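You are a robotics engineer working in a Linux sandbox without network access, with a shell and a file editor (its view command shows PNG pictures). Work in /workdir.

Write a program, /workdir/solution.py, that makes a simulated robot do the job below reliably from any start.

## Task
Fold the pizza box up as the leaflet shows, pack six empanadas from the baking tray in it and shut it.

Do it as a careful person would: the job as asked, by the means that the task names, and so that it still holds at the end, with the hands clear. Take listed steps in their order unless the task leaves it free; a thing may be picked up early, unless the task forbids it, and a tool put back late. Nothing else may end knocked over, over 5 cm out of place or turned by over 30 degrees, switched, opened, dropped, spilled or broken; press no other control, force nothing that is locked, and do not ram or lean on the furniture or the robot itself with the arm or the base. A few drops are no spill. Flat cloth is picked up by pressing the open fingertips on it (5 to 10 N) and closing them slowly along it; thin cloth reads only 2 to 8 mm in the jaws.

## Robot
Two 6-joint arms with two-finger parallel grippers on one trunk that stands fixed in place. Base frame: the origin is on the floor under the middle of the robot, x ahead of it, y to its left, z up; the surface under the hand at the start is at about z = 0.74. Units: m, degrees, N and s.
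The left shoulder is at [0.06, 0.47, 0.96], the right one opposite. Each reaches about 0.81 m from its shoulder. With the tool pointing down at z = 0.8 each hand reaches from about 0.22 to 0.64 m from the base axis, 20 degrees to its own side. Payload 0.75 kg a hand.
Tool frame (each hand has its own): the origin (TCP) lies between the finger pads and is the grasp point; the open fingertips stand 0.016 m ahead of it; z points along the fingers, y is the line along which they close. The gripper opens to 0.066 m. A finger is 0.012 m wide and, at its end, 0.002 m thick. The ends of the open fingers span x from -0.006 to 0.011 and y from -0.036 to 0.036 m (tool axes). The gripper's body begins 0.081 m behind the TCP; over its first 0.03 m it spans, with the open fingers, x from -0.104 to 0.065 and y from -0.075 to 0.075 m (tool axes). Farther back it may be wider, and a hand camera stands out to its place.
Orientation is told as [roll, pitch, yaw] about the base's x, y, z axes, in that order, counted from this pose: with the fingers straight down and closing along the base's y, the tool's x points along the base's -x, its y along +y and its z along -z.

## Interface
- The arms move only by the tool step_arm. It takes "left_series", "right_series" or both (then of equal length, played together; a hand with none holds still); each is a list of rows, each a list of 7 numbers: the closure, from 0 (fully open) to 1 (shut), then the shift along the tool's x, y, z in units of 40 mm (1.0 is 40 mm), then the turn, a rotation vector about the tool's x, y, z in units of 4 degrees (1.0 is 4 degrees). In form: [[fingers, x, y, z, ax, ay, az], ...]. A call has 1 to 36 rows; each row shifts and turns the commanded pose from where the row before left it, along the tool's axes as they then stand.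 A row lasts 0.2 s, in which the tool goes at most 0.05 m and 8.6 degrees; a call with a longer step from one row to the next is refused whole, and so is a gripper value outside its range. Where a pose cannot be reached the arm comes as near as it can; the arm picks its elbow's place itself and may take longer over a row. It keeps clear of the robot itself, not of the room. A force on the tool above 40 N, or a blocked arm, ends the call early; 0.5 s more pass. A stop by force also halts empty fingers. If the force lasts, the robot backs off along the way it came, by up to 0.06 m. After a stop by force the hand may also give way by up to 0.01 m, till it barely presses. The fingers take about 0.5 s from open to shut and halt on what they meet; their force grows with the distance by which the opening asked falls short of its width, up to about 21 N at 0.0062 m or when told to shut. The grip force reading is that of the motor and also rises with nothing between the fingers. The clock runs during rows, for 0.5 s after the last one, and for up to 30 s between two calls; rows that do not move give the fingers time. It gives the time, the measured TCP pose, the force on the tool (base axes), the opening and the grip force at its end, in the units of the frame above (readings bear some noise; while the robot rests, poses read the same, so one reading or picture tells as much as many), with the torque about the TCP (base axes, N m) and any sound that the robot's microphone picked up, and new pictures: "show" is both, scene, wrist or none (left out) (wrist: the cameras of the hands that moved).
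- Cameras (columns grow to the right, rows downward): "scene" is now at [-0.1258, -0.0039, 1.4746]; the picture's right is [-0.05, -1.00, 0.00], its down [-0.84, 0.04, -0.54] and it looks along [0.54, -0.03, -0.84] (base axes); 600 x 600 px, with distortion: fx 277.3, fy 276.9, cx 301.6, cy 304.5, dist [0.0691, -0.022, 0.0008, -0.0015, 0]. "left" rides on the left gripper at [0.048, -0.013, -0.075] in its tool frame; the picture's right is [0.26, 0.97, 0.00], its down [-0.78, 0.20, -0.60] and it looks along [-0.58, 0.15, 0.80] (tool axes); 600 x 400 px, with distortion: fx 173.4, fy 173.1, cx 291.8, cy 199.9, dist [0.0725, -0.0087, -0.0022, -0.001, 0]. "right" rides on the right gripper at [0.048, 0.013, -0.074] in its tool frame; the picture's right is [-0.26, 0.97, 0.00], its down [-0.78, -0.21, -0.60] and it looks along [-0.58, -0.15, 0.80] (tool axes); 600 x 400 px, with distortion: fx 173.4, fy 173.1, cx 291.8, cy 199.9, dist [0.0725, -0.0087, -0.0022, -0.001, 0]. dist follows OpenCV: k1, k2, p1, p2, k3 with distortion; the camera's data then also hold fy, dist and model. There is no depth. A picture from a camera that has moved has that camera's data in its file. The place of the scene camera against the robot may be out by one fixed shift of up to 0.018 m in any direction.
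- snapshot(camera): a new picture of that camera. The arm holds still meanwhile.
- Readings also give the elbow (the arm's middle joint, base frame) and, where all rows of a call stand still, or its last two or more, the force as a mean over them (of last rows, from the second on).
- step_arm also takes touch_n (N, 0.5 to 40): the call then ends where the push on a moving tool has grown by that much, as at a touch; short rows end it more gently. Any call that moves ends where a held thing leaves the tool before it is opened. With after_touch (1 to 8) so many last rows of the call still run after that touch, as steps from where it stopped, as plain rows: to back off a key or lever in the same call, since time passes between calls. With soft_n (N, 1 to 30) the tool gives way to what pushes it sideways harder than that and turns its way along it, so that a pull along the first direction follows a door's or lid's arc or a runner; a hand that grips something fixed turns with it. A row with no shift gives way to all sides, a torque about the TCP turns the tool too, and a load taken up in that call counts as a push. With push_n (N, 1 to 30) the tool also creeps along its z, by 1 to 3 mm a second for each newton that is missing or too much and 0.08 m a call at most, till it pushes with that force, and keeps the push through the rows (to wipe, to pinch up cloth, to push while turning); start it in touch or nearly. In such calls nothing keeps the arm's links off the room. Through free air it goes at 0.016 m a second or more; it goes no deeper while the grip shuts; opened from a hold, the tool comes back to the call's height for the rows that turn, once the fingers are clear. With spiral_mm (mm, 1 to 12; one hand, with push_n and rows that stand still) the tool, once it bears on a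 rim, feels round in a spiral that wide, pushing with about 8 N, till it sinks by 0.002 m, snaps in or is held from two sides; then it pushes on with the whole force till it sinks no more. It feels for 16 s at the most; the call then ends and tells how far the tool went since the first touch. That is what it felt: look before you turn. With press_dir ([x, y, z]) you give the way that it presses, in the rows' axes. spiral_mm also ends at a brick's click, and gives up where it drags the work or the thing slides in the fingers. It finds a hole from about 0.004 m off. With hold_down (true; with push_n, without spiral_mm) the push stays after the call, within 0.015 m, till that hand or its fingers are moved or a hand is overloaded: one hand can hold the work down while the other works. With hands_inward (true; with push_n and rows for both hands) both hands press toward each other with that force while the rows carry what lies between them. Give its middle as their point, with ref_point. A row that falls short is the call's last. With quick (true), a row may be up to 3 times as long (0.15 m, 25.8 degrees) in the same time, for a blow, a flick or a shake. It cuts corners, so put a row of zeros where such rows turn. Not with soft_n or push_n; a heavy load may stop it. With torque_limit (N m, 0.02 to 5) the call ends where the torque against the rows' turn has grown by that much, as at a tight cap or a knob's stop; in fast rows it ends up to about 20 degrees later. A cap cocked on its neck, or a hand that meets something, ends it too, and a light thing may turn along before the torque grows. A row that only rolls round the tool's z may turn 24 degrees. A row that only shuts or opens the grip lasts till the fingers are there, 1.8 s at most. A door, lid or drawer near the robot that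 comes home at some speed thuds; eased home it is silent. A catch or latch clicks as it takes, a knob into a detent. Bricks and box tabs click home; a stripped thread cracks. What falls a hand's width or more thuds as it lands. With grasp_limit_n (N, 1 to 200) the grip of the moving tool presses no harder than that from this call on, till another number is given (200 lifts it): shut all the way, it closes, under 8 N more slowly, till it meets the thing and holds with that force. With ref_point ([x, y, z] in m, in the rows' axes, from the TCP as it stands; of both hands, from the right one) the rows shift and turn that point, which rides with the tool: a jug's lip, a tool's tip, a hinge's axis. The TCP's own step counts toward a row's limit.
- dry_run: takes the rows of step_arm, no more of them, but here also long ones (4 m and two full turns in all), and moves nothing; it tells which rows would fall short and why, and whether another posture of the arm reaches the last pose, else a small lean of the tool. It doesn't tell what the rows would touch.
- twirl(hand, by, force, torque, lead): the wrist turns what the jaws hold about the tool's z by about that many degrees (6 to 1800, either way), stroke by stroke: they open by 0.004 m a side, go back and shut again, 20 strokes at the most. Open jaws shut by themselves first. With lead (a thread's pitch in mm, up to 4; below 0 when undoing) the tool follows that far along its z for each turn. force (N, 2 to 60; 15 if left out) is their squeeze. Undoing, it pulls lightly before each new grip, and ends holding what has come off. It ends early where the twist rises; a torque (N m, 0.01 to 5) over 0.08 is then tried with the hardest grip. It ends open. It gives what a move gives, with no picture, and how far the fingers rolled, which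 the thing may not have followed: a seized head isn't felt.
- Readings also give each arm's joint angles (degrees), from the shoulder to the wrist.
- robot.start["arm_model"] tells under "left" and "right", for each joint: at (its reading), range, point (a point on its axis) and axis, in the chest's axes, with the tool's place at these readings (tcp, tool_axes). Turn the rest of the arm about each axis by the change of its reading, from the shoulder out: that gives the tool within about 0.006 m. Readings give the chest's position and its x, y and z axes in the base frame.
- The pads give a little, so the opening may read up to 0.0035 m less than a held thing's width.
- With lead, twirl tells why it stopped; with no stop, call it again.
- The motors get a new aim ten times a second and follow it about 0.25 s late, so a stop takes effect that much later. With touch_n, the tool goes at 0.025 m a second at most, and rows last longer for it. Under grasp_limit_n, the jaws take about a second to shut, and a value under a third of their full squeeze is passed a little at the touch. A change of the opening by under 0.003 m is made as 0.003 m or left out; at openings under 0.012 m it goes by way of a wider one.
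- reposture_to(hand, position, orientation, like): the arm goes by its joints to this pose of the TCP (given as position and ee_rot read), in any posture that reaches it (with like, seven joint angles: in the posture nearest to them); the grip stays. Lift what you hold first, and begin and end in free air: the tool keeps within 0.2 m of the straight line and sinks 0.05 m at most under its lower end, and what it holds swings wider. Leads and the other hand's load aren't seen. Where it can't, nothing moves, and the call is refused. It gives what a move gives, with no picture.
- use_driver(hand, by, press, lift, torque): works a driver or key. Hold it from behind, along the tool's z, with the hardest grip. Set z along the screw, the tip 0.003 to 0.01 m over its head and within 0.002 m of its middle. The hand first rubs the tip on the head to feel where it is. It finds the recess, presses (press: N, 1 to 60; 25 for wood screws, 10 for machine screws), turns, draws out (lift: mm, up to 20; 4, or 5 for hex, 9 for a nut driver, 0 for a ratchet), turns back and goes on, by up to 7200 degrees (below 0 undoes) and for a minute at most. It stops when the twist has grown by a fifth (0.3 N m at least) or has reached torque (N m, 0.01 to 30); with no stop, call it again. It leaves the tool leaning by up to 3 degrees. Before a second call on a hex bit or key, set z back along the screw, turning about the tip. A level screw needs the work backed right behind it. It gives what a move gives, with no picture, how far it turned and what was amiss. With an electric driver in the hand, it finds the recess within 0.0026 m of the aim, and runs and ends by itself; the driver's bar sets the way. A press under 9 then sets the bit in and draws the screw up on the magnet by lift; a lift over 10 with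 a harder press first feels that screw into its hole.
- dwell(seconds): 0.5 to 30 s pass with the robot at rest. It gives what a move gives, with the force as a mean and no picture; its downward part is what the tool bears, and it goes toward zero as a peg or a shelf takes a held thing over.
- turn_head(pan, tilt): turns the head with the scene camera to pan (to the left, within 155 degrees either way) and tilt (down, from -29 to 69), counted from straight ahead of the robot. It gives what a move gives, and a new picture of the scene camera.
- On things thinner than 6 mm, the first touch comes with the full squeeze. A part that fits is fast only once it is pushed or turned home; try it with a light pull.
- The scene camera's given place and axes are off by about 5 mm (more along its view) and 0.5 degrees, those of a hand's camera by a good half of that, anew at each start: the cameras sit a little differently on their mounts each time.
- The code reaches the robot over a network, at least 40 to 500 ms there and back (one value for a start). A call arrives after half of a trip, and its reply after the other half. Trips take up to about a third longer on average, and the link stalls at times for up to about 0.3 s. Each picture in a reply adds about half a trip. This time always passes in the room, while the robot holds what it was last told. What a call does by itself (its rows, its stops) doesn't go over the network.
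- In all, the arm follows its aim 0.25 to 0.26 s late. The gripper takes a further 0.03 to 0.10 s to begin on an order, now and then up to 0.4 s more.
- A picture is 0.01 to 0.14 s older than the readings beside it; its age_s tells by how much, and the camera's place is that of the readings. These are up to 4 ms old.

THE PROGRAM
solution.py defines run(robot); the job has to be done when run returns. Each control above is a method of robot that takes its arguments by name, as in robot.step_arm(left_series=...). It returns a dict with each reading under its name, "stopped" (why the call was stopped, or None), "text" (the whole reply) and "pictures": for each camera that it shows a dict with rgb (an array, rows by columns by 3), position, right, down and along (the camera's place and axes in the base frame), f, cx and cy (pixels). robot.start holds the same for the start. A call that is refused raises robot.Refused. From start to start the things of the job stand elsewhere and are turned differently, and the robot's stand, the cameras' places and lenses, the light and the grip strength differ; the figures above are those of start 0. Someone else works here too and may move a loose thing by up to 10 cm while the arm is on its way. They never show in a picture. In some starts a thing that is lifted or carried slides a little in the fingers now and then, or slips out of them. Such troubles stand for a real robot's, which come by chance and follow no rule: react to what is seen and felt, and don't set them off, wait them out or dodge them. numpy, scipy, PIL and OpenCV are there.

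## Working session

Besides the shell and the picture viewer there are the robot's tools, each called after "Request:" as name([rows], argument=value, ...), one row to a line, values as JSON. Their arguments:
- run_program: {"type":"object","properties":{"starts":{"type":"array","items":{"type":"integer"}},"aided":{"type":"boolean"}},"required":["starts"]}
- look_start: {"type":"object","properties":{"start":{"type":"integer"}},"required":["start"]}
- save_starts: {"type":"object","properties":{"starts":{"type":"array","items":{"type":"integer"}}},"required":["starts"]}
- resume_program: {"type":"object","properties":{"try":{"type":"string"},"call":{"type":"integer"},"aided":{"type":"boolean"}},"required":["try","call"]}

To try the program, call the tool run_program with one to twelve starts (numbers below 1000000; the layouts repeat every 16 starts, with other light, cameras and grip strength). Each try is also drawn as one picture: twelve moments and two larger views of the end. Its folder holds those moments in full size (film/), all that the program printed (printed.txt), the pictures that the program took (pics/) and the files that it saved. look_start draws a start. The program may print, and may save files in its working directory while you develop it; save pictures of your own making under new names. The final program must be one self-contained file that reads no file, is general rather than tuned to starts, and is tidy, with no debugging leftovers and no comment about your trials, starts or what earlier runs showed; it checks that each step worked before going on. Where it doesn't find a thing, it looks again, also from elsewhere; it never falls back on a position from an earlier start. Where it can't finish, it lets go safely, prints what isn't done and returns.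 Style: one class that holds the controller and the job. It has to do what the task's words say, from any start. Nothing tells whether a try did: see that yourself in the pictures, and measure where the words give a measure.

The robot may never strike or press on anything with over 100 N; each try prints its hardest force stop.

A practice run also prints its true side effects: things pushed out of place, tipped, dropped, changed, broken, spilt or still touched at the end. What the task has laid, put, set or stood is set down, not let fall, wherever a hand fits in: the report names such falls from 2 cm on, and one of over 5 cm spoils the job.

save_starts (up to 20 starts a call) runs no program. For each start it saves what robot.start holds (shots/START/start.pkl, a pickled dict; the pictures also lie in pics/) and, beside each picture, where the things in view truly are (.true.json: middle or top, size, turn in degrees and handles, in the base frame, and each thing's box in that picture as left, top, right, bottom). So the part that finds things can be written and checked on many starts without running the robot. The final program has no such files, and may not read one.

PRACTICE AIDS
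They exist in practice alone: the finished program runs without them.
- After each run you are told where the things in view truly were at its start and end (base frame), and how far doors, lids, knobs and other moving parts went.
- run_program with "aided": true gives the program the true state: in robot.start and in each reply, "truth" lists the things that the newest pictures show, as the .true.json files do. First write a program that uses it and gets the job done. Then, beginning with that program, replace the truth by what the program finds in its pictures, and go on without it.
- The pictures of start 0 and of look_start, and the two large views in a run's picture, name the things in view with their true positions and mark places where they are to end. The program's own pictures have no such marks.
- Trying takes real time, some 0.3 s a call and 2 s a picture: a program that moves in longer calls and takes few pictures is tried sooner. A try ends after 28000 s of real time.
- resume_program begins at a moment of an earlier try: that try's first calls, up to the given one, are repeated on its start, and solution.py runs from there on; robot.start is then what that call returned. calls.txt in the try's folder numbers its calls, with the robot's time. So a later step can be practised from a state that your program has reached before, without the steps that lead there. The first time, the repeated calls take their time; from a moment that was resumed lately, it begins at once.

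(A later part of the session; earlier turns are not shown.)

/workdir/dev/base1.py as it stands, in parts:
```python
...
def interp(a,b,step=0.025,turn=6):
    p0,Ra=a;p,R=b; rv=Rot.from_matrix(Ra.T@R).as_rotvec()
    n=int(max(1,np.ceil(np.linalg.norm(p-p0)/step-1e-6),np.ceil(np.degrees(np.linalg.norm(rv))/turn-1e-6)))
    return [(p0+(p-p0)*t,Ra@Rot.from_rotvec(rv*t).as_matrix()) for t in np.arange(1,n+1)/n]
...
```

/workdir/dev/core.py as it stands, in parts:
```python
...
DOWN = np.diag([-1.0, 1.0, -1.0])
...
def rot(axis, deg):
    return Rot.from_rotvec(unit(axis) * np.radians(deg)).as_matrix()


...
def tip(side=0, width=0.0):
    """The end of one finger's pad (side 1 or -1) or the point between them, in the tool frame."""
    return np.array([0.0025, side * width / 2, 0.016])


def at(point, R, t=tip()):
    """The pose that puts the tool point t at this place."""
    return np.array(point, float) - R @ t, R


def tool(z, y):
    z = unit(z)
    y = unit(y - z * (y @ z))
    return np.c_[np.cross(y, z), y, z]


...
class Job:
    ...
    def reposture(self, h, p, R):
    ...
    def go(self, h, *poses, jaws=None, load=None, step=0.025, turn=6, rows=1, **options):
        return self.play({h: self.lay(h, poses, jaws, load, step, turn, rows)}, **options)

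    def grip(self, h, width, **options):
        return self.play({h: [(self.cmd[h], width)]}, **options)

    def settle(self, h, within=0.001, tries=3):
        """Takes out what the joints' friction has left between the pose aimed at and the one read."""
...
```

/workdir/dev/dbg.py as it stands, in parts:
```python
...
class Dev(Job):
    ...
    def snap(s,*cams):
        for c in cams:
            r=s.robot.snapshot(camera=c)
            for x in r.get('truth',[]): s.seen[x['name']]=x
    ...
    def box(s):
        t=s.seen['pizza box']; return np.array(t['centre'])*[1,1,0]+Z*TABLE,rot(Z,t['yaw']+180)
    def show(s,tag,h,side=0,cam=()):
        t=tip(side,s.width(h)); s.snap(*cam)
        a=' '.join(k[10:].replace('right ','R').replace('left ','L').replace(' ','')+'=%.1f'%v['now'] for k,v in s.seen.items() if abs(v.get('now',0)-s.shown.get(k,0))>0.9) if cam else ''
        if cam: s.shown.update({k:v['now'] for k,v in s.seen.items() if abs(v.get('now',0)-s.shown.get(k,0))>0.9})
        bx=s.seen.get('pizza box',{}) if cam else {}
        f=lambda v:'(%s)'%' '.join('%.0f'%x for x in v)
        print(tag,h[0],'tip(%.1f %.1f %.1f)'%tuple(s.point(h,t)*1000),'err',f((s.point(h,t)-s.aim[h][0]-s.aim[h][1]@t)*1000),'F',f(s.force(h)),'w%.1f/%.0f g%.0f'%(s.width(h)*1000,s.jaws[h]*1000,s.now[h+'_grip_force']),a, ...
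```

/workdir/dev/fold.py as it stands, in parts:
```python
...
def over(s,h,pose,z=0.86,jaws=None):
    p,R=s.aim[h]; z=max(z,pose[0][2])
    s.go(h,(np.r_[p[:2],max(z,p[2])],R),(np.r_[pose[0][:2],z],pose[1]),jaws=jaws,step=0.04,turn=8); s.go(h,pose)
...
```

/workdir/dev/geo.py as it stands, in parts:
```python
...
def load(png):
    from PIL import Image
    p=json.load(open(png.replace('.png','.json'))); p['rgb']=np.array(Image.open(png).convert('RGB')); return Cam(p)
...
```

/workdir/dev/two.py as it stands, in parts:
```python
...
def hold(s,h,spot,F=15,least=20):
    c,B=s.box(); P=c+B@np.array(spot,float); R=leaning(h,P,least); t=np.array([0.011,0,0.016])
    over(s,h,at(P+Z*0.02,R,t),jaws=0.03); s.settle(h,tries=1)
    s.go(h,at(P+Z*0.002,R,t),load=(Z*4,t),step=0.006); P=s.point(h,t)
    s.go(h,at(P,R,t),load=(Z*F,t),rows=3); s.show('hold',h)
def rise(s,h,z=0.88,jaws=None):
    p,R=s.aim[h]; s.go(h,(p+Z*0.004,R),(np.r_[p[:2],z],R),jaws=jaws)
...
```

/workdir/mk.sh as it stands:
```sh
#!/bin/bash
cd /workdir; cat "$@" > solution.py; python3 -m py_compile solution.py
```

```bash
cd /workdir && cat dev/dbg.py dev/fold.py
```

```text
import pickle
OFF0={'left':np.radians([-1.5,-0.3,0.5,2.6,-2.95,-0.95]),'right':np.radians([1.31,-0.35,1.09,-3.25,-2.41,-1.85])}
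class Dev(Job):
    seen={}; shown={}
    def __init__(s,robot,off=OFF0):
        Job.__init__(s,robot)
        if off:
            s.off={h:off[h].copy() for h in off}
            for h in SIDE: s.resync(h)
    def play(s,plans,**k):
        ok=Job.play(s,plans,**k)
        ex=[l for l in s.now['text'].split('\n') if not l.startswith(('time','left_','right_','chest','head','stops so far','left joints','right joints'))]
        if ex: print('  >>',[e[:400 if 'reach' in e else 70] for e in ex])
        if 'out of reach' in s.now['text']: raise GiveUp('reach')
        return ok
    def snap(s,*cams):
        for c in cams:
            r=s.robot.snapshot(camera=c)
            for x in r.get('truth',[]): s.seen[x['name']]=x
    def ang(s,n): return s.seen.get('pizza box '+n,{'now':0})['now']
    def box(s):
        t=s.seen['pizza box']; return np.array(t['centre'])*[1,1,0]+Z*TABLE,rot(Z,t['yaw']+180)
    def show(s,tag,h,side=0,cam=()):
        t=tip(side,s.width(h)); s.snap(*cam)
        a=' '.join(k[10:].replace('right ','R').replace('left ','L').replace(' ','')+'=%.1f'%v['now'] for k,v in s.seen.items() if abs(v.get('now',0)-s.shown.get(k,0))>0.9) if cam else ''
        if cam: s.shown.update({k:v['now'] for k,v in s.seen.items() if abs(v.get('now',0)-s.shown.get(k,0))>0.9})
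        bx=s.seen.get('pizza box',{}) if cam else {}
        f=lambda v:'(%s)'%' '.join('%.0f'%x for x in v)
        print(tag,h[0],'tip(%.1f %.1f %.1f)'%tuple(s.point(h,t)*1000),'err',f((s.point(h,t)-s.aim[h][0]-s.aim[h][1]@t)*1000),'F',f(s.force(h)),'w%.1f/%.0f g%.0f'%(s.width(h)*1000,s.jaws[h]*1000,s.now[h+'_grip_force']),a,*([f(np.array(bx['centre'][:2])*1000),bx['yaw'],bx['tilt'] or ''] if bx else []))
from scipy.optimize import brentq
def bear(s,h,P,R,side,w,F,jaws=None,**k):
    t=tip(side,w)
    for _ in range(2):
        ok=s.go(h,at(P,R,t),jaws=jaws,load=(Z*s.push+s.H,t),**k)
        if ok or 'left the tool' not in s.now['stopped']: break
    s.push=np.clip(s.push+0.4*(F-s.force(h)[2]),0.4*F,1.25*F)
    P[2]=s.point(h,t)[2]
    return ok
def edge(L,d,th,al):
    th,al=np.radians([th,al]); u=d+L*np.cos(th)+0.0015*np.sin(th); v=-0.0015+L*np.sin(th)-0.0015*np.cos(th)
    return u*np.cos(al)+v*np.sin(al),-u*np.sin(al)+v*np.cos(al)
def gap(L,d,th,al):
    if th<=al+90: return edge(L,d,th,al)[0]
    th,al=np.radians([th,al]); return ((d*np.sin(th)+0.0015*np.cos(th))+0.0015)/np.sin(th-al)
def away(s,h,P,side):
    w=s.width(h); R=s.aim[h][1]; s.H=Z*0; P=s.point(h,tip(side,w))
    s.go(h,at(P+Z*0.003,R,tip(side,w)),rows=3); s.go(h,at(P+Z*0.010,R,tip(side,WIDE)),jaws=[WIDE],step=0.004,rows=3)
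def over(s,h,pose,z=0.86,jaws=None):
    p,R=s.aim[h]; z=max(z,pose[0][2])
    s.go(h,(np.r_[p[:2],max(z,p[2])],R),(np.r_[pose[0][:2],z],pose[1]),jaws=jaws,step=0.04,turn=8); s.go(h,pose)
def lift(s,h,K,n,L,side,name,F=26,H=3,pre=0.0095,amax=45):
    c,B=s.box(); n=B@np.array(n,float); K=c+B@np.array(K,float); ax=np.cross(n,Z); s.H=n*0
    RR=lambda a: rot(ax,a)@tool(-Z,-n*side)
    w=WIDE; I,O=tip(side,w),tip(-side,w); E=K+n*(L+0.004); log=[]
    over(s,h,at(E+Z*0.014,RR(2),O),jaws=w); s.settle(h,tries=2)
    P=E-n*w; s.go(h,at(P+Z*0.002,RR(2),I),load=(Z*3,I),step=0.004); zi=s.point(h,I)[2]
    s.go(h,at(E+Z*0.008,RR(-7),O))
    s.go(h,at(E-Z*0.001,RR(-7),O),load=(Z*3,O),step=0.004); zo=s.point(h,O)[2]
    lev=-np.degrees((zi-zo)/w); E[2]=zo; E=E-n*0.007
    s.go(h,at(E,RR(-7),O),load=(Z*2,O),step=0.003)
    P=E-n*w; P[2]=zi
    s.go(h,at(P,RR(lev-0.3),I),load=(Z*10,I*[1,0.3,1]),turn=1.5)
    P=s.point(h,I); s.push=F-5
    bear(s,h,P,RR(lev),side,w,F,rows=2); w=s.width(h); s.H=n*H
    bear(s,h,P,RR(lev+0.2),side,w-0.001,F,jaws=w-pre-0.001,rows=3); log.append('%.1f/%.0f'%(s.width(h)*1000,s.now[h+'_grip_force']))
    d=s.width(h)-L; last=s.width(h); P+=n*(w-0.001-last)
    for a in (2,5,9,13,18,24,31,38,45):
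        if a>amax: break
        al=np.radians(a); wg=d*np.cos(al)+np.sqrt(L*L-(d*np.sin(al))**2)
        w=s.width(h)+wg-last; last=wg
        bear(s,h,P,RR(lev+a),side,w,F,jaws=w-np.interp(a,[13,24],[pre,0.007]),turn=2); log.append('%d:%.1f/%.0f/%.0f'%(a,s.width(h)*1000,s.now[h+'_grip_force'],s.force(h)[2]))
        if s.now[h+'_grip_force']<3 or s.width(h)<L-0.002: break
        P+=n*max(0,w-s.width(h))
    away(s,h,P,side)
    s.go(h,at(P+Z*0.08,RR(0),tip(side,WIDE))); s.snap(h,'scene'); print(name,'lev%.1f'%lev,' '.join(log[-4:]),'-> %.1f'%s.ang(name),np.round(s.box()[0][:2]*1000))
def bend(s,h,K,n,L,side,name,top):
    th=th0=s.ang(name); F=np.interp(th0,[10,40],[24,16]); H=np.interp(th0,[10,40],[3,1])
    c,B=s.box(); n=B@np.array(n,float); K=c+B@np.array(K,float); ax=np.cross(n,Z); log=[]
    RR=lambda a: rot(ax,a)@tool(-Z,-n*side)
    a0=np.interp(th0,[5,20],[-2,0]); d=min(L*0.92,WIDE-0.004-edge(L,0,th0,0)[0]); w=min(WIDE,edge(L,d,th0,0)[0]+0.007); I=tip(side,w)
    P=K-n*d; s.H=n*0
    over(s,h,at(P+Z*max(0.012,L*np.sin(np.radians(th0))+0.008),RR(a0),I),jaws=w); s.settle(h,tries=2)
    s.go(h,at(P+Z*0.008,RR(a0),I),at(P+Z*0.002,RR(a0),I),load=(Z*5,I),step=0.006)
    P=s.point(h,I); s.push=F-4; bear(s,h,P,RR(a0),side,w,F,rows=2)
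    d=(K-P)@n; log.append('d%.0f'%(d*1000))
    wg,up=edge(L,d,th0,a0); s.H=n*H
    pre=lambda dl: np.interp(dl,[10,20,35,60],[0.008,0.0065,0.004,0.002])
    bear(s,h,P,RR(a0),side,wg,F,jaws=[wg-pre(th0)],rows=3)
    def note(a,th,wg):
        s.snap(h) if s.verbose else 0
        log.append('%d:%.0f[%.0f] %.0f/%.0f/%.0f'%(a,th,s.ang(name),(s.width(h)-wg)*1000,s.now[h+'_grip_force'],s.force(h)[2]))
    for a in (6,15,25,35,45):
        th=min(top,brentq(lambda t:edge(L,d,t,a)[1]-up,a-5,a+90) if edge(L,d,a+90,a)[1]>up else a+90)
        wg=gap(L,d,th,a)
        bear(s,h,P,RR(a),side,wg,F,jaws=[wg-pre(th-a)],turn=2.5); note(a,th,wg)
    if th-45>45:
        s.H=n*0
        while th<top and edge(L,d,min(top,th+12),45)[0]>0.002:
            th=min(top,th+12); wg=gap(L,d,th,45)
            bear(s,h,P,RR(45),side,wg,F,jaws=[max(0,wg-0.003)],rows=3); note(45,th,wg)
    away(s,h,P,side)
    s.go(h,at(P+Z*0.02,RR(20),tip(side,WIDE)),at(P+Z*0.08,RR(0),tip(side,WIDE))); s.snap(h,'scene'); print(name,' '.join(log),'-> %.1f'%s.ang(name),np.round(s.box()[0][:2]*1000))
def drag(s,h,spot,goal,R):
    c,B=s.box(); P=c+B@np.array(spot,float); t=tip(); v=np.r_[np.array(goal)-c[:2],0]
    over(s,h,at(P+Z*0.015,R),jaws=0.03); s.settle(h,tries=1)
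    s.go(h,at(P+Z*0.002,R),load=(Z*10,t),step=0.005); P=s.point(h,t)
    s.go(h,at(P+v,R),load=(Z*10+unit(v)*3,t),step=0.008)
    s.go(h,at(P+v+Z*0.004,R),at(P+v+Z*0.08,R)); s.snap(h,'scene'); print('drag',np.round(c[:2]*1000),'->',np.round(s.box()[0][:2]*1000),s.seen['pizza box']['yaw'])
def crease(s,h,K,n,L,side,name,want,home):
    for k in range(8):
        s.snap(h,'scene')
        if s.ang(name)>want-3: break
        if np.linalg.norm(s.box()[0][:2]-home)>0.012: drag(s,h,[0,-0.06 if K[1]>-0.15 else -0.25,0],home,s.aim[h][1])
        if s.ang(name)<4: lift(s,h,K,n,L,side,name)
        else: bend(s,h,K,n,L,side,name,min(149,12+want/0.62))
```

```bash
cd /workdir && cat dev/two.py dev/t.py; tail -3 runs/057_start0/calls.txt; ls runs/057_start0 runs/057_start0/pics | tail -30
```

```text
def leaning(h,p,least=0):
    v=(p-shoulder(h))*[1,1,0]; u=unit(v)
    a=max(np.radians(least),np.arcsin(np.clip((np.linalg.norm(v)-0.535)/0.2156,0,0.75)))
    return tool(u*np.sin(a)-Z*np.cos(a),np.cross(Z,u))
def hold(s,h,spot,F=15,least=20):
    c,B=s.box(); P=c+B@np.array(spot,float); R=leaning(h,P,least); t=np.array([0.011,0,0.016])
    over(s,h,at(P+Z*0.02,R,t),jaws=0.03); s.settle(h,tries=1)
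    s.go(h,at(P+Z*0.002,R,t),load=(Z*4,t),step=0.006); P=s.point(h,t)
    s.go(h,at(P,R,t),load=(Z*F,t),rows=3); s.show('hold',h)
def rise(s,h,z=0.88,jaws=None):
    p,R=s.aim[h]; s.go(h,(p+Z*0.004,R),(np.r_[p[:2],z],R),jaws=jaws)
def park(s,h):
    rise(s,h); p=np.array([0.33,-0.3*SIDE[h]-0.08,0.92]); s.go(h,(p,leaning(h,p)),step=0.04,turn=8)
def ear(s,h,sx,sy,name,top=150):
    s.snap(h,'scene'); c,B=s.box(); K=c+B@np.array([sx*0.1065,sy*0.1085,0.049]); t=np.array([0.0025,0,-0.004])
    def pt(a):
        a=np.radians(a); e=np.cos(a)*sy*Y-np.sin(a)*sx*X; m=-np.sin(a)*sy*Y-np.cos(a)*sx*X
        return K+B@(0.036*e-0.011*m)
    A=np.r_[np.arange(min(s.ang(name),60)-25,top,12),top]; P=[pt(a) for a in A]
    R=leaning(h,max(P,key=lambda p:np.linalg.norm((p-shoulder(h))[:2])),8)
    over(s,h,at(P[0],R,t),jaws=0.0); s.settle(h,tries=1)
    s.go(h,*[at(p,R,t) for p in P]); s.settle(h,tries=1); s.show('ear',h,0,[h])
    s.go(h,*[at(pt(a),R,t) for a in (top-20,top-40,top-60,top-75)]); rise(s,h,0.85); s.show('ear done',h,0,[h,'scene'])
def chain(s,h,x=-0.02):
    s.snap(h,'scene'); c,B=s.box(); n=B@Y; ax=np.cross(n,Z); side=-1
    RR=lambda a: rot(ax,a)@tool(-Z,-n*side)
    O=tip(-side,WIDE); K=c+B@np.array([x,0.111,0.0015]); E=K+n*0.112
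    dirn=lambda a: n*np.cos(np.radians(a))+Z*np.sin(np.radians(a))
    over(s,h,at(E+Z*0.012,RR(-40),O),jaws=WIDE); s.settle(h,tries=2)
    s.go(h,at(E-Z*0.001,RR(-40),O),load=(Z*2,O),step=0.004); E[2]=s.point(h,O)[2]; s.show('down',h,-side)
    s.go(h,at(E-n*0.020,RR(-40),O),load=(Z*2,O),step=0.003); s.show('under',h,-side,[h])
    for a in (8,18,30,45,60,75,90):
        s.go(h,*[at(K+dirn(b)*0.086+dirn(b-90)*0.002,RR(-40+b/6),O) for b in (a-5,a)],load=(dirn(a-90)*2,O),step=0.006); s.show('arc%d'%a,h,-side,[h])
    p,R=s.aim[h]; s.go(h,(p+n*0.03,R),(p+n*0.07+Z*0.02,R)); s.show('back',h,0,[h,'scene'])
def roll(s,h,x=-0.02,deep=0.002):
    s.snap(h,'scene'); c,B=s.box(); n=B@Y; ax=np.cross(n,Z); side=-1
    RR=lambda a: rot(ax,a)@tool(-Z,-n*side)
    K=c+B@np.array([x,0.111,0.0015]); H=K+Z*0.049; dirn=lambda a: n*np.cos(np.radians(a))+Z*np.sin(np.radians(a))
    I=tip(side,WIDE); a0=min(60,s.ang('front wall'))-12
    first=[at(K+dirn(a)*0.088+dirn(a-90)*0.004,RR(-25),I) for a in np.linspace(a0,90,6)]
    over(s,h,(first[0][0]+n*0.03,first[0][1]),z=0.88,jaws=WIDE); s.go(h,*first,step=0.01); s.settle(h,tries=1)
    for a,r in ((120,0.042),(145,0.040),(160,0.038)):
        s.go(h,at(H+dirn(a)*r+dirn(a-90)*0.002,RR(-30),I),step=0.005,load=(dirn(a-90)*0.25/r,I))
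    def to(dy,z,al,F,pre=0.001,show=True):
        P=H-n*dy+Z*z; w=(dy+0.0015)/np.cos(np.radians(al))
        for _ in range(2):
            if s.go(h,at(P,RR(al),tip(side,w)),jaws=[w-pre],rows=4,load=(Z*F+n*1,tip(side,w))): break
        if show: s.show('in%d,%d F%d'%(dy*1000,z*1000,F),h,side,[h])
        return s.point(h,tip(side,s.width(h)))[2]-P[2]
    for a in ((0.036,0.012,-30,7),(0.026,0.008,-30,10),(0.020,0.005,-30,12),(0.020,deep,-30,13),(0.030,0.0,-25,9),(0.042,-0.002,-20,7),(0.048,-0.008,-12,6),(0.046,-0.018,-5,6)): to(*a,show=False)
    for a in ((0.042,-0.026,0,7),(0.036,-0.032,0,9),(0.031,-0.038,0,12),(0.029,-0.046,0,14)): to(*a)
    p,R=s.aim[h]
    s.go(h,(p,R),rows=3,load=(Z*2,tip())); s.show('eased',h,side,[h])
    for w in (0.024,0.018,0.012,0.006,0.002,0.002,0.002):
        s.go(h,(p+n*(0.03-max(0.009,min(w+0.008,s.width(h))))/2,R),jaws=[w],rows=5,load=(Z*1,tip())); s.show('sh%d'%(w*1000),h,side,[h])
    s.go(h,s.aim[h],rows=2); s.grip(h,0.04); rise(s,h); s.show('done',h,side,[h,'scene'])
def seat(s,h,F=28):
    s.snap(h,'scene'); c,B=s.box(); P=c+B@np.array([0,0.106,0.053]); R=tool(-Z,B@X); t=tip()
    over(s,h,at(P+Z*0.015,R),jaws=0.05); s.settle(h,tries=2)
    s.go(h,at(P,R),load=(Z*5,t),step=0.005); s.show('touch',h,0,[h]); P=s.point(h,t)
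    for f in (12,20,F):
        s.go(h,at(P-Z*0.001,R),load=(Z*f,t),rows=3); s.show('press',h,0,[h])
    rise(s,h); s.show('done',h,0,[h,'scene'])
def clamp(s,h,sx,y=-0.085):
    s.snap(h,'scene'); c,B=s.box(); P=c+B@np.array([sx*0.1065,y,0.018]); R=tool(-Z,-B@X); t=tip()
    over(s,h,at(P+Z*0.045,R),jaws=0.04); s.settle(h,tries=2); s.go(h,at(P,R)); s.settle(h,tries=1)
    s.grip(h,0); s.go(h,at(P,R),load=(Z*8,t),rows=2); s.show('clamp',h,0,[h])
def unclamp(s,h):
    s.go(h,s.aim[h],rows=2); s.grip(h,0.03); rise(s,h,0.86)
def run(robot):
    s=Dev(robot); h='right'; s.verbose=False
    s.reposture('right',[0.38,-0.36,0.88],DOWN)
    s.show('start',h,0,['left','right','scene'])
    s.go(h,(np.array([0.42,-0.36,0.86]),tool(-Z,-X)))
    home=np.array([0.39,-0.09])
    crease(s,h,[0.101,-0.235,0],X,0.042,1,'left lid wing',76,home)
    s.show('end',h,0,[h,'scene'])
1056 1442.2 s snapshot
1057 1442.8 s snapshot
1058 1443.4 s snapshot
1086_scene.json
1086_scene.png
1088_right.json
1088_right.png
1089_scene.json
1089_scene.png
1095_right.json
1095_right.png
1096_scene.json
1096_scene.png
1112_right.json
1112_right.png
1113_scene.json
1113_scene.png
1114_right.json
1114_right.png
1115_scene.json
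1115_scene.png
1132_right.json
1132_right.png
1133_scene.json
1133_scene.png
1134_right.json
1134_right.png
1135_scene.json
1135_scene.png
1136_right.json
1136_right.png
1137_scene.json
1137_scene.png
```

View /workdir/runs/057_start0/pics/1137_scene.png

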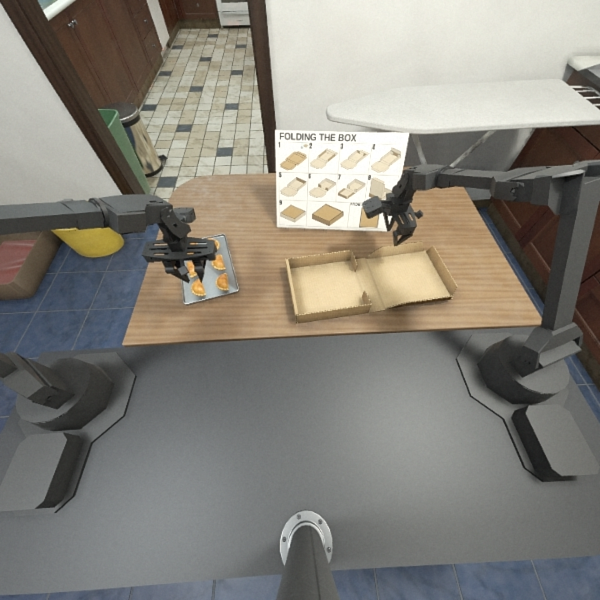

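View /workdir/start0/pics/000_scene.png

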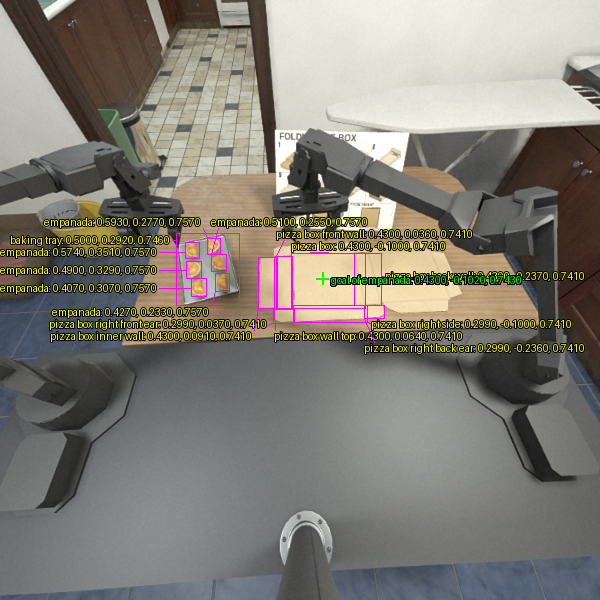

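```bash
cd /workdir && cat runs/057_start0/printed.txt | tail -12; cat dev/mont.py; cat dev/geo.py; python3 -c "
import json;d=json.load(open('shots/0/pics/000_scene.true.json'))
print(json.dumps(d)[:3000])"
```

```text
start r tip(376.0 -362.3 856.4) err (-0 0 -0) F (8 3 -2) w66.0/66 g0 Rlidwing=73.9 lidflap=84.5 Rbackear=93.6 Llidwing=9.5 Lbackear=88.0 (395 -109) -172.0 
drag [ 395. -109.] -> [389. -97.] -173.0
  >> ['stopped in row 4 (right hand): the force on the tool passed its limit ']
left lid wing d18 6:20[10] -2/10/17 15:33[10] -2/8/20 25:47[10] -3/6/21 35:61[10] -3/3/15 45:74[10] -6/0/-2 -> 33.5 [384. -97.]
left lid wing d24 6:44[34] -2/4/13 15:59[34] -2/0/13 25:77[34] -2/0/14 35:95[34] -2/0/11 45:113[34] -4/0/33 45:125[34] -5/0/29 45:135[34] -2/4/19 -> 77.5 [387. -98.]
end r tip(518.2 -317.1 821.8) err (0 1 1) F (-10 -4 1) w66.0/66 g0 Llidwing=77.5 Lside=90.4 (387 -98) -173.0 
import sys,glob
from PIL import Image,ImageDraw
# usage: mont.py rundir cam idxs [crop l,t,r,b] [scale] [cols]
d,cam=sys.argv[1:3]
fs=sorted(glob.glob(f'/workdir/runs/{d}/pics/*{cam}.png'))
idx=eval('list(range(len(fs)))['+sys.argv[3]+']') if ':' in sys.argv[3] else [int(x) for x in sys.argv[3].split(',')]
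crop=eval(sys.argv[4]) if len(sys.argv)>4 and sys.argv[4]!='-' else None
sc=float(sys.argv[5]) if len(sys.argv)>5 else 1
cols=int(sys.argv[6]) if len(sys.argv)>6 else 3
ims=[]
for i in idx:
    im=Image.open(fs[i])
    if 'scene' not in fs[i]: im=im.rotate(180)
    if crop: im=im.crop(crop)
    im=im.resize((int(im.width*sc),int(im.height*sc)),Image.LANCZOS)
    ImageDraw.Draw(im).text((3,3),f'{i} '+fs[i].split('/')[-1][:-4],fill=(255,0,0)); ims.append(im)
w,h=max(i.width for i in ims),max(i.height for i in ims)
W=Image.new('RGB',(w*min(cols,len(ims)),h*((len(ims)+cols-1)//cols)))
for k,im in enumerate(ims): W.paste(im,((k%cols)*w,(k//cols)*h))
W.save('/workdir/pics/a.png'); print(len(fs),W.size)
import numpy as np, cv2, json, pickle
from scipy.spatial.transform import Rotation as Rot
class Cam:
    def __init__(s,p):
        s.pos=np.array(p['position'],float)
        s.R=np.array([p['right'],p['down'],p['along']],float)
        s.K=np.array([[p['f'],0,p['cx']],[0,p.get('fy',p['f']),p['cy']],[0,0,1.]])
        s.d=np.array(p.get('dist',[0]*5),float)
        s.rgb=p.get('rgb')
    def proj(s,P):
        P=np.atleast_2d(np.array(P,float)); c=(P-s.pos)@s.R.T
        return cv2.projectPoints(c.reshape(-1,1,3),np.zeros(3),np.zeros(3),s.K,s.d)[0].reshape(-1,2)
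    def rays(s,uv):
        uv=np.array(uv,float).reshape(-1,1,2)
        n=cv2.undistortPointsIter(uv,s.K,s.d,None,None,(3,40,1e-9)).reshape(-1,2)
        return np.c_[n,np.ones(len(n))]@s.R
    def onz(s,uv,z):
        r=s.rays(uv); return s.pos+r*((z-s.pos[2])/r[:,2:3])
def load(png):
    from PIL import Image
    p=json.load(open(png.replace('.png','.json'))); p['rgb']=np.array(Image.open(png).convert('RGB')); return Cam(p)
def start(i): return pickle.load(open(f'/workdir/shots/{i}/start.pkl','rb'))
def ortho(c,x0,x1,y0,y1,z,res=0.001):
    xs=np.arange(x1,x0,-res); ys=np.arange(y1,y0,-res)
    X,Y=np.meshgrid(xs,ys,indexing='ij')
    P=np.c_[X.ravel(),Y.ravel(),np.full(X.size,z)]
    q=(P-c.pos)@c.R.T
    ok=q[:,2]>0.01
    x=q[:,0]/np.maximum(q[:,2],1e-3);y=q[:,1]/np.maximum(q[:,2],1e-3);r2=x*x+y*y
    k1,k2,p1,p2,k3=c.d
    g=1+k1*r2+k2*r2*r2
    u=c.K[0,0]*(x*g+2*p1*x*y+p2*(r2+2*x*x))+c.K[0,2];v=c.K[1,1]*(y*g+p1*(r2+2*y*y)+2*p2*x*y)+c.K[1,2]
    u[~ok|(r2>5)]=-10
    return cv2.remap(c.rgb,u.reshape(X.shape).astype('f'),v.reshape(X.shape).astype('f'),cv2.INTER_CUBIC)
{"time_s": 0.0, "things": [{"name": "pizza box", "centre": [0.43, -0.1, 0.741], "size": [0.213, 0.223, 0.003], "yaw": -180.0, "tilt": 0, "foot_top_z": [0.74, 0.743], "box": [291, 253, 365, 308]}, {"name": "empanada", "centre": [0.49, 0.329, 0.757], "size": [0.069, 0.038, 0.027], "yaw": -161.0, "tilt": 0, "foot_top_z": [0.744, 0.771], "box": [186, 261, 201, 278]}, {"name": "pizza box inside", "top": [0.43, -0.102, 0.743], "size": [0.186, 0.186], "yaw": -180.0}, {"name": "empanada", "centre": [0.427, 0.233, 0.757], "size": [0.069, 0.038, 0.027], "yaw": 10.0, "tilt": 0, "foot_top_z": [0.744, 0.771], "box": [215, 273, 229, 291]}, {"name": "empanada", "centre": [0.407, 0.307, 0.757], "size": [0.069, 0.038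, 0.026], "yaw": 21.0, "tilt": 0, "foot_top_z": [0.744, 0.77], "box": [191, 278, 206, 296]}, {"name": "empanada", "centre": [0.51, 0.255, 0.757], "size": [0.069, 0.038, 0.027], "yaw": 18.0, "tilt": 0, "foot_top_z": [0.744, 0.771], "box": [211, 254, 226, 271]}, {"name": "empanada", "centre": [0.593, 0.277, 0.757], "size": [0.069, 0.038, 0.027], "yaw": -168.0, "tilt": 0, "foot_top_z": [0.744, 0.771], "box": [207, 238, 220, 254]}, {"name": "empanada", "centre": [0.574, 0.351, 0.757], "size": [0.069, 0.038, 0.026], "yaw": 8.0, "tilt": 0, "foot_top_z": [0.744, 0.77], "box": [185, 242, 199, 258]}, {"name": "pizza box right side", "centre": [0.299, -0.1, 0.741], "moves": "turns", "axis": [0.0, 1.0, 0.0], "pivot": [0.324, -0.1, 0.741], "now": 0.0, "shut_open": [90.0, 0.0], "box": [293, 305, 367, 322]}, {"name": "baking tray", "centre": [0.5, 0.292, 0.746], "size": [0.17, 0.27, 0.012], "yaw": -75.0, "tilt": 0, "foot_top_z": [0.74, 0.752], "box": [176, 233, 239, 305]}, {"name": "pizza box right front ear", "centre": [0.299, 0.037, 0.741], "handles": [[0.303, 0.06, 0.741]], "moves": "turns", "axis": [1.0, 0.0, 0.0], "pivot": [0.298, 0.008, 0.741], "now": -0.0, "shut_open": [90.0, 0.0], "box": [273, 308, 294, 323]}, {"name": "pizza box front wall", "centre": [0.43, 0.036, 0.741], "moves": "turns", "axis": [1.0, 0.0, 0.0], "pivot": [0.43, 0.011, 0.741], "now": -0.0, "shut_open": [90.0, 0.0], "box": [276, 256, 292, 309]}, {"name": "pizza box wall top", "centre": [0.43, 0.064, 0.741], "moves": "turns", "axis": [1.0, 0.0, 0.0], "pivot": [0.43, 0.06, 0.741], "now": 0.0, "shut_open": [90.0, 0.0], "box": [274, 257, 277, 308]}, {"name": "pizza box inner wall", "centre": [0.43, 0.091, 0.741], "handles": [[0.43, 0.107, 0.741]], "moves": "turns", "axis": [1.0, 0.0, 0.0], "pivot": [0.43, 0.067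, 0.741], "now": 0.0, "shut_open": [90.0, 0.0], "box": [258, 257, 274, 308]}, {"name": "pizza box right back ear", "centre": [0.299, -0.236, 0.741], "handles": [[0.303, -0.257, 0.741]], "moves": "turns", "axis": [-1.0, 0.0, 0.0], "pivot": [0.298, -0.209, 0.741], "now": 0.0, "shut_open": [90.0, 0.0], "box": [364, 305, 384, 318]}, {"name": "pizza box back wall", "centre": [0.43, -0.237, 0.741], "moves": "turns", "axis": [-1.0, 0.0, 0.0], "pivot": [0.43, -0.212, 0.741], "now": -0.0, "shut_
```

```bash
cd /workdir && cat > dev/lid.py <<'EOF'
def lidpoint(c,B,back,lid,r,up=0.0,x=0.0):
    a,b=np.radians([back,back+lid])
    return c+B@np.array([x,-0.112-0.0505*np.cos(a)-r*np.cos(b)+up*np.sin(b),0.0015+0.0505*np.sin(a)+r*np.sin(b)+up*np.cos(b)])
def hoist(s,h,top=60):
    s.snap(h,'scene'); c,B=s.box(); n=-B@Y; ax=np.cross(n,Z); t=tip()
    RR=lambda a: rot(ax,a)@tool(-Z,-n*1)
    P=lidpoint(c,B,0,0,0.211,0.014)
    over(s,h,at(P+Z*0.04,RR(0)),jaws=0.04); s.settle(h,tries=2); s.go(h,at(P,RR(0))); s.settle(h,tries=1)
    s.grip(h,0); s.show('grip',h,0,[h])
    for a in np.arange(15,top+1,15):
        s.go(h,*[at(lidpoint(c,B,b-min(10,0.45*b),min(10,0.45*b),0.211,0.014),RR(b)) for b in (a-10,a-5,a)],step=0.012); s.show('up%d'%a,h,0,[h])
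    s.show('top',h,0,['scene'])
    for a in (top-15,top-28):
        s.go(h,*[at(lidpoint(c,B,b,0,0.211,0.014),RR(b)) for b in (a+5,a)],step=0.012); s.show('dn%d'%a,h,0,[h])
    s.grip(h,0.04); p,R=s.aim[h]; s.go(h,(p-R[:,2]*0.06,R)); s.show('free',h,0,[h,'scene'])
EOF
cat > dev/t.py <<'EOF'
def run(robot):
    s=Dev(robot); h='right'; s.verbose=False
    s.reposture('right',[0.38,-0.40,0.88],DOWN)
    s.reposture('left',[0.38,0.10,0.90],DOWN)
    s.show('start',h,0,['left','right','scene'])
    hold(s,'left',[0,0.05,0],15,30)
    hoist(s,h,60)
EOF
./mk.sh dev/core.py dev/dbg.py dev/fold.py dev/two.py dev/lid.py dev/t.py
```

```text
(no output)
```

Request:
resume_program(try="057_start0", call=1058, aided=true)

```text
start 0: the program ran to its end; ended at 1491 s after 37 calls; force stops 1, the hardest at 40 N; side effects: pizza box is still touched; pizza box roll is still touched; pizza box inner is still touched; picture: runs/058_start0/film.png
truly, at the start (base frame, m): pizza box middle [0.43, -0.1, 0.741], turned -180.0 degrees; empanada middle [0.49, 0.329, 0.757], turned -161.0 degrees; pizza box inside top [0.43, -0.102, 0.743], turned -180.0 degrees; empanada middle [0.427, 0.233, 0.757], turned 10.0 degrees; empanada middle [0.407, 0.307, 0.757], turned 21.0 degrees; empanada middle [0.51, 0.255, 0.757], turned 18.0 degrees; empanada middle [0.593, 0.277, 0.757], turned -168.0 degrees; empanada middle [0.574, 0.351, 0.757], turned 8.0 degrees; pizza box right side middle [0.299, -0.1, 0.741], turned to 0.0 degrees (shut 90.0, open 0.0); baking tray middle [0.5, 0.292, 0.746], turned -75.0 degrees; pizza box right front ear middle [0.299, 0.037, 0.741], turned to -0.0 degrees (shut 90.0, open 0.0); pizza box front wall middle [0.43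, 0.036, 0.741], turned to -0.0 degrees (shut 90.0, open 0.0); pizza box wall top middle [0.43, 0.064, 0.741], turned to 0.0 degrees (shut 90.0, open 0.0); pizza box inner wall middle [0.43, 0.091, 0.741], turned to 0.0 degrees (shut 90.0, open 0.0); pizza box right back ear middle [0.299, -0.236, 0.741], turned to 0.0 degrees (shut 90.0, open 0.0); pizza box back wall middle [0.43, -0.237, 0.741], turned to -0.0 degrees (shut 90.0, open 0.0)
truly, at the end (base frame, m): pizza box middle [0.387, -0.097, 0.741], turned -173.0 degrees; empanada middle [0.49, 0.329, 0.757], turned -161.0 degrees; pizza box inside top [0.387, -0.099, 0.743], turned -173.0 degrees; empanada middle [0.427, 0.233, 0.757], turned 10.0 degrees; empanada middle [0.407, 0.307, 0.757], turned 21.0 degrees; empanada middle [0.593, 0.277, 0.757], turned -168.0 degrees; empanada middle [0.574, 0.351, 0.757], turned 8.0 degrees; pizza box inner wall middle [0.375, 0.007, 0.766], turned to 87.5 degrees (shut 90.0, open 0.0); pizza box front wall middle [0.374, 0.014, 0.766], turned to 89.4 degrees (shut 90.0, open 0.0); pizza box wall top middle [0.375, 0.01, 0.79], turned to 91.6 degrees (shut 90.0, open 0.0); pizza box left side middle [0.493, -0.085, 0.766], turned to 90.3 degrees (shut 90.0, open 0.0); pizza box right side middle [0.281, -0.11, 0.766], turned to 89.8 degrees (shut 90.0, open 0.0); pizza box right back ear middle [0.321, -0.212, 0.766], turned to 93.5 degrees (shut 90.0, open 0.0); pizza box left back ear middle [0.478, -0.197, 0.766], turned to 87.9 degrees (shut 90.0, open 0.0); pizza box back wall middle [0.403, -0.233, 0.745], turned to 7.9 degrees (shut 90.0, open 0.0); pizza box lid flap middle [0.43, -0.468, 0.783], turned to 84.8 degrees (shut 90.0, open 0.0)
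truly, parts that move: pizza box right side turns from 90 (shut) to 0 (open) degrees: 0 at the start, 0 to 89.8 on the way, 89.8 at the end; pizza box right front ear turns from 90 (shut) to 0 (open) degrees: -0 at the start, -0 to -0 on the way, -0 at the end; pizza box front wall turns from 90 (shut) to 0 (open) degrees: -0 at the start, -0 to 89.5 on the way, 89.4 at the end; pizza box wall top turns from 90 (shut) to 0 (open) degrees: 0 at the start, 0 to 91.7 on the way, 91.6 at the end; pizza box inner wall turns from 90 (shut) to 0 (open) degrees: 0 at the start, 0 to 87.5 on the way, 87.5 at the end; pizza box right back ear turns from 90 (shut) to 0 (open) degrees: 0 at the start, 0 to 93.6 on the way, 93.5 at the end; pizza box back wall turns from 90 (shut) to 0 (open) degrees: -0 at the start, -0.3 to 7.9 on the way, 7.9 at the end; pizza box left lid wing turns from 90 (shut) to 0 (open) degrees: 9.5 at the start, 9.5 to 140.5 on the way, 77.4 at the end
start r tip(374.6 -399.0 857.1) err (-0 -0 -0) F (8 2 -2) w66.0/66 g0 Rlidwing=73.8 walltop=91.7 lidflap=84.4 frontwall=89.4 innerwall=87.5 Lfrontear=89.6 Llidwing=77.5 (387 -98) -173.0 
hold l tip(388.7 -58.0 747.7) err (0 -1 -4) F (-4 2 15) w29.3/30 g0 
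grip r tip(431.7 -468.9 754.5) err (-1 -0 -1) F (-8 1 3) w2.0/0 g21 lidflap=89.7 Lside=90.4 Rside=89.8 Rbackear=93.5 (388 -98) -173.0 
up15 r tip(431.4 -458.2 815.2) err (0 -1 -2) F (0 -0 -6) w2.0/0 g20 lid=7.2 (388 -97) -173.0 
up30 r tip(428.2 -431.9 874.3) err (0 -1 -2) F (-1 0 -8) w2.0/0 g21 lid=13.1 (388 -97) -173.0 
up45 r tip(424.2 -390.5 927.5) err (2 -2 -2) F (-7 -7 0) w2.0/0 g21  (388 -97) -173.0 
up60 r tip(417.8 -335.9 969.4) err (2 -2 -1) F (-5 -8 -0) w2.0/0 g21  (387 -98) -173.0 
top r tip(417.8 -335.9 969.4) err (2 -2 -1) F (-5 -8 -0) w2.0/0 g21  (387 -98) -173.0 
dn45 r tip(421.9 -383.9 935.9) err (-0 -1 -0) F (10 5 -1) w2.0/0 g21 lid=8.2 lidflap=88.6 (387 -98) -173.0 
dn32 r tip(426.1 -422.6 891.3) err (-1 -1 -1) F (9 4 -2) w2.0/0 g22 lid=4.5 lidflap=89.5 (387 -98) -173.0 
free r tip(422.4 -390.1 940.9) err (-0 0 -2) F (-1 -1 -4) w40.0/40 g0 lidflap=84.8 backwall=7.9 Lbackear=87.9 (387 -97) -173.0
```

```bash
cd /workdir && python3 dev/mont.py 058_start0 scene -3,-2,-1 "(240,100,520,340)" 1.8 3; grep -o '"name": "pizza box [a-z ]*",[^}]*"now": [-0-9.]*' runs/058_start0/pics/*scene.true.json | tail -0; ls runs/058_start0/pics | head -5
```

```text
5 (1512, 432)
1140_scene.json
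1140_scene.png
1143_left.json
1143_left.png
1144_right.jsongrep: runs/058_start0/pics/*scene.true.json: No such file or directory
```

View /workdir/pics/a.png

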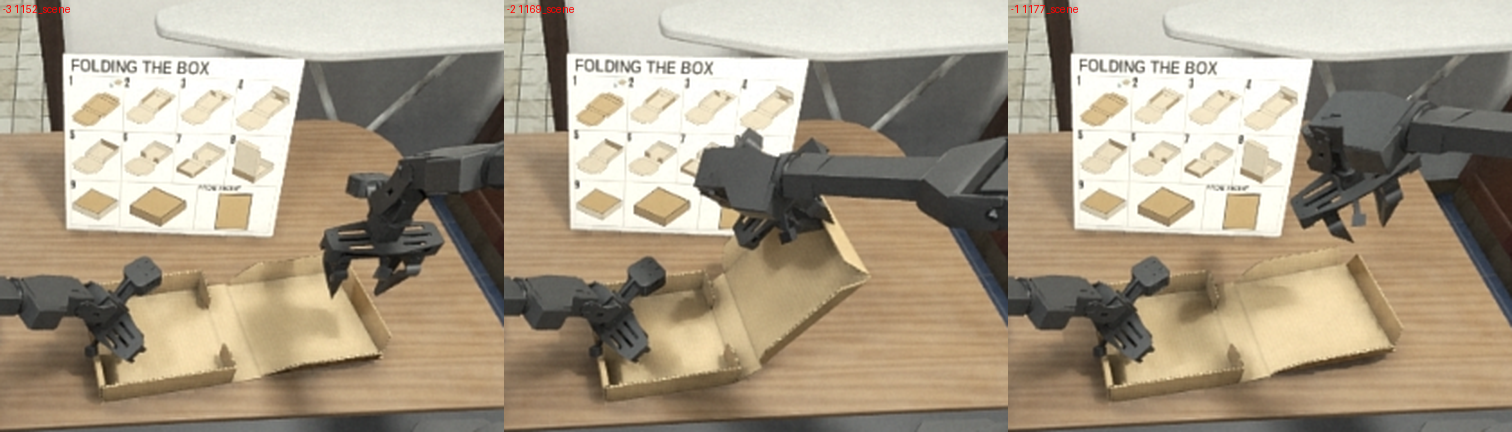

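```bash
cd /workdir && cat > dev/lid.py <<'EOF'
def lidpoint(c,B,back,lid,r,up=0.0,x=0.0):
    a,b=np.radians([back,back+lid])
    return c+B@np.array([x,-0.112-0.0505*np.cos(a)-r*np.cos(b)+up*np.sin(b),0.0015+0.0505*np.sin(a)+r*np.sin(b)+up*np.cos(b)])
def hoist(s,h,top=60,low=14):
    s.snap(h,'scene'); c,B=s.box(); n=-B@Y; ax=np.cross(n,Z); t=tip()
    RR=lambda a: rot(ax,a)@tool(-Z,-n*1)
    P=lidpoint(c,B,0,0,0.211,0.014)
    over(s,h,at(P+Z*0.04,RR(0)),jaws=0.04); s.settle(h,tries=2); s.go(h,at(P,RR(0))); s.settle(h,tries=1)
    s.grip(h,0); s.show('grip',h,0,[h])
    s.go(h,*[at(lidpoint(c,B,b-min(13,0.45*b),min(13,0.45*b),0.211,0.014),RR(min(b,68))) for b in np.arange(5,top+1,5)],step=0.012); s.show('up',h,0,[h,'scene'])
    s.go(h,*[at(lidpoint(c,B,b,0,0.211,0.014),RR(b)) for b in np.arange(top-10,low-1,-4)],step=0.012); s.show('dn',h,0,[h])
    s.grip(h,0.04); p,R=s.aim[h]; s.go(h,(p-R[:,2]*0.06,R)); s.show('free',h,0,[h,'scene'])
def shut(s,h,steps,r=0.18,first=True):
    c,B=s.box(); n=-B@Y; ax=np.cross(n,Z); t=tip()
    RR=lambda a: rot(ax,a)@tool(-Z,-n*1)
    def pose(b):
        lid=max(min(12,0.2*b),b-90); return at(lidpoint(c,B,b-lid,lid,r,-0.003),RR(np.interp(b,[110,170],[-45,-20])))
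    if first:
        P=lidpoint(c,B,0,0,0.25,0.006)
        over(s,h,at(P,RR(-45)),z=0.92,jaws=0.0); s.settle(h,tries=1)
        s.go(h,at(P-n*(0.25-r),RR(-45)),step=0.01); s.show('under',h,0,[h,'scene']); s.b=5
    for b in steps:
        s.go(h,*[pose(a) for a in np.r_[np.arange(s.b+4,b,4),b]],step=0.012); s.b=b; s.show('lid%d'%b,h,0,['left',h,'scene'])
EOF
cat > dev/t.py <<'EOF'
def run(robot):
    s=Dev(robot); h='right'; s.verbose=False
    s.reposture('right',[0.38,-0.40,0.88],DOWN)
    s.reposture('left',[0.38,0.10,0.90],DOWN)
    s.show('start',h,0,['left','right','scene'])
    hold(s,'left',[0,0.05,0],15,30)
    hoist(s,h,75)
    shut(s,h,[45,90,110])
    rise(s,'left',0.84); c,B=s.box(); P=c+B@np.array([0,0.121,0.02]); R=tool(-Z*0.866-B@Y*0.5,B@X)
    s.go('left',at(P+B@Y*0.01+Z*0.08,R),at(P+B@Y*0.01,R),at(P,R)); s.show('stop','left',0,['left'])
    shut(s,h,[125,135,145,155,165,170,175,180],first=False)
    rise(s,h); s.show('end',h,0,['left',h,'scene'])
EOF
./mk.sh dev/core.py dev/dbg.py dev/fold.py dev/two.py dev/lid.py dev/t.py
```

```text
(no output)
```

Request:
resume_program(try="057_start0", call=1058, aided=true)

```text
start 0: the program crashed; ended at 1546 s after 68 calls; force stops 2, the hardest at 40 N; side effects: pizza box is still touched; pizza box lid is still touched; picture: runs/059_start0/film.png
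truly, at the start (base frame, m): pizza box middle [0.43, -0.1, 0.741], turned -180.0 degrees; empanada middle [0.49, 0.329, 0.757], turned -161.0 degrees; pizza box inside top [0.43, -0.102, 0.743], turned -180.0 degrees; empanada middle [0.427, 0.233, 0.757], turned 10.0 degrees; empanada middle [0.407, 0.307, 0.757], turned 21.0 degrees; empanada middle [0.51, 0.255, 0.757], turned 18.0 degrees; empanada middle [0.593, 0.277, 0.757], turned -168.0 degrees; empanada middle [0.574, 0.351, 0.757], turned 8.0 degrees; pizza box right side middle [0.299, -0.1, 0.741], turned to 0.0 degrees (shut 90.0, open 0.0); baking tray middle [0.5, 0.292, 0.746], turned -75.0 degrees; pizza box right front ear middle [0.299, 0.037, 0.741], turned to -0.0 degrees (shut 90.0, open 0.0); pizza box front wall middle [0.43, 0.036, 0.741], turned to -0.0 degrees (shut 90.0, open 0.0); pizza box wall top middle [0.43, 0.064, 0.741], turned to 0.0 degrees (shut 90.0, open 0.0); pizza box inner wall middle [0.43, 0.091, 0.741], turned to 0.0 degrees (shut 90.0, open 0.0); pizza box right back ear middle [0.299, -0.236, 0.741], turned to 0.0 degrees (shut 90.0, open 0.0); pizza box back wall middle [0.43, -0.237, 0.741], turned to -0.0 degrees (shut 90.0, open 0.0)
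truly, at the end (base frame, m): pizza box middle [0.448, 0.048, 0.755], turned -165.0 degrees; empanada middle [0.49, 0.329, 0.757], turned -161.0 degrees; pizza box inside top [0.448, 0.046, 0.757], turned -165.0 degrees; empanada middle [0.427, 0.233, 0.757], turned 10.0 degrees; empanada middle [0.407, 0.307, 0.757], turned 21.0 degrees; empanada middle [0.51, 0.255, 0.757], turned 18.0 degrees; empanada middle [0.593, 0.277, 0.757], turned -168.0 degrees; empanada middle [0.574, 0.351, 0.757], turned 8.0 degrees; pizza box lid flap middle [0.432, 0.106, 0.958], turned to 84.8 degrees (shut 90.0, open 0.0); pizza box inner wall middle [0.42, 0.151, 0.767], turned to 87.6 degrees (shut 90.0, open 0.0); pizza box front wall middle [0.418, 0.158, 0.766], turned to 89.4 degrees (shut 90.0, open 0.0); pizza box wall top middle [0.418, 0.158, 0.79], turned to 91.6 degrees (shut 90.0, open 0.0); pizza box lid middle [0.456, 0.019, 0.894], turned to 36.5 degrees (shut 90.0, open 0.0); pizza box left side middle [0.55, 0.078, 0.78], turned to 90.3 degrees (shut 90.0, open 0.0); pizza box right side middle [0.344, 0.023, 0.78], turned to 89.7 degrees (shut 90.0, open 0.0); pizza box right lid wing middle [0.348, 0.006, 0.883], turned to 73.7 degrees (shut 90.0, open 0.0)
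truly, parts that move: pizza box right side turns from 90 (shut) to 0 (open) degrees: 0 at the start, 0 to 89.8 on the way, 89.7 at the end; pizza box right front ear turns from 90 (shut) to 0 (open) degrees: -0 at the start, -0 to -0 on the way, -0 at the end; pizza box front wall turns from 90 (shut) to 0 (open) degrees: -0 at the start, -0 to 89.5 on the way, 89.4 at the end; pizza box wall top turns from 90 (shut) to 0 (open) degrees: 0 at the start, 0 to 91.7 on the way, 91.6 at the end; pizza box inner wall turns from 90 (shut) to 0 (open) degrees: 0 at the start, 0 to 87.6 on the way, 87.6 at the end; pizza box right back ear turns from 90 (shut) to 0 (open) degrees: 0 at the start, 0 to 93.5 on the way, 93.5 at the end; pizza box back wall turns from 90 (shut) to 0 (open) degrees: -0 at the start, -0.2 to 90.5 on the way, 90.5 at the end; pizza box left lid wing turns from 90 (shut) to 0 (open) degrees: 77.5 at the start, 77.4 to 77.5 on the way, 77.4 at the end
/0 g21 lid=14.3 lidflap=84.1 (387 -98) -174.0 
dn r tip(429.4 -453.7 830.2) err (-1 -0 -1) F (2 0 3) w2.0/0 g21 lid=-1.3 lidflap=90.7 (387 -98) -174.0 
free r tip(427.0 -435.4 886.2) err (-1 1 -2) F (-1 -0 -6) w40.0/40 g0 lidflap=84.9 (387 -97) -174.0 
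under r tip(423.5 -437.0 745.3) err (1 1 -2) F (8 -4 -7) w0.0/0 g16  (387 -97) -174.0 
lid45 r tip(416.5 -378.6 894.4) err (-0 -1 -2) F (8 -3 -3) w0.0/0 g16 lid=4.4 (387 -97) -174.0 
lid90 r tip(401.9 -221.9 973.1) err (2 -0 2) F (-9 -4 -1) w0.0/0 g17 lid=9.5 (387 -97) -174.0 
lid110 r tip(396.2 -150.3 960.0) err (4 -0 -2) F (-8 -5 -1) w0.0/0 g16 lid=19.9 (387 -97) -174.0 
stop l tip(375.5 23.8 760.5) err (1 1 0) F (-7 8 3) w29.8/30 g0 lid=9.0 backwall=60.5 Lbackear=89.2 (367 59) -173.0 
lid125 r tip(408.9 20.7 952.3) err (41 -27 11) F (-8 -27 10) w0.0/0 g17 lid=35.5 backwall=90.5 (400 0) -172.0 10
  >> ['stopped in row 5 (right hand): the force on the tool passed its limit ']
lid135 r tip(425.2 30.3 950.8) err (-0 -0 0) F (12 10 2) w0.3/0 g0  (415 13) -170.0 9
  >> ['stopped in row 11 (right hand): the arm was blocked (hand on something']
lid145 r tip(437.8 46.8 952.1) err (0 0 -0) F (13 12 5) w0.0/0 g0  (430 27) -168.0 9
  >> ['stopped in row 12 (right hand): the arm was blocked (hand on something']
lid155 r tip(446.9 56.4 950.8) err (-0 0 -0) F (13 13 5) w0.1/0 g0  (440 38) -166.0 8
  >> ['stopped in row 12 (right hand): the force on the tool passed its limit']
lid165 r tip(455.1 64.6 949.2) err (0 -0 0) F (11 11 5) w0.0/0 g0 lid=36.5 (448 48) -165.0 7
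Traceback (most recent call last):
  File "solution.py", line 440, in run
    shut(s,h,[125,135,145,155,165,170,175,180],first=False)
    ~~~~^^^^^^^^^^^^^^^^^^^^^^^^^^^^^^^^^^^^^^^^^^^^^^^^^^^
  File "solution.py", line 429, in shut
    s.go(h,*[pose(a) for a in np.r_[np.arange(s.b+4,b,4),b]],step=0.012); s.b=b; s.show('lid%d'%b,h,0,['left',h,'scene'])
    ~~~~^^^^^^^^^^^^^^^^^^^^^^^^^^^^^^^^^^^^^^^^^^^^^^^^^^^^^^^^^^^^^^^^
  File "solution.py", line 207, in go
    return self.play({h: self.lay(h, poses, jaws, load, step, turn, rows)}, **options)
                         ~~~~~~~~^^^^^^^^^^^^^^^^^^^^^^^^^^^^^^^^^^^^^^^^
  File "solution.py", line 171, in lay
    raise GiveUp('a place is out of reach')
<run_path>.GiveUp: a place is out of reach
```

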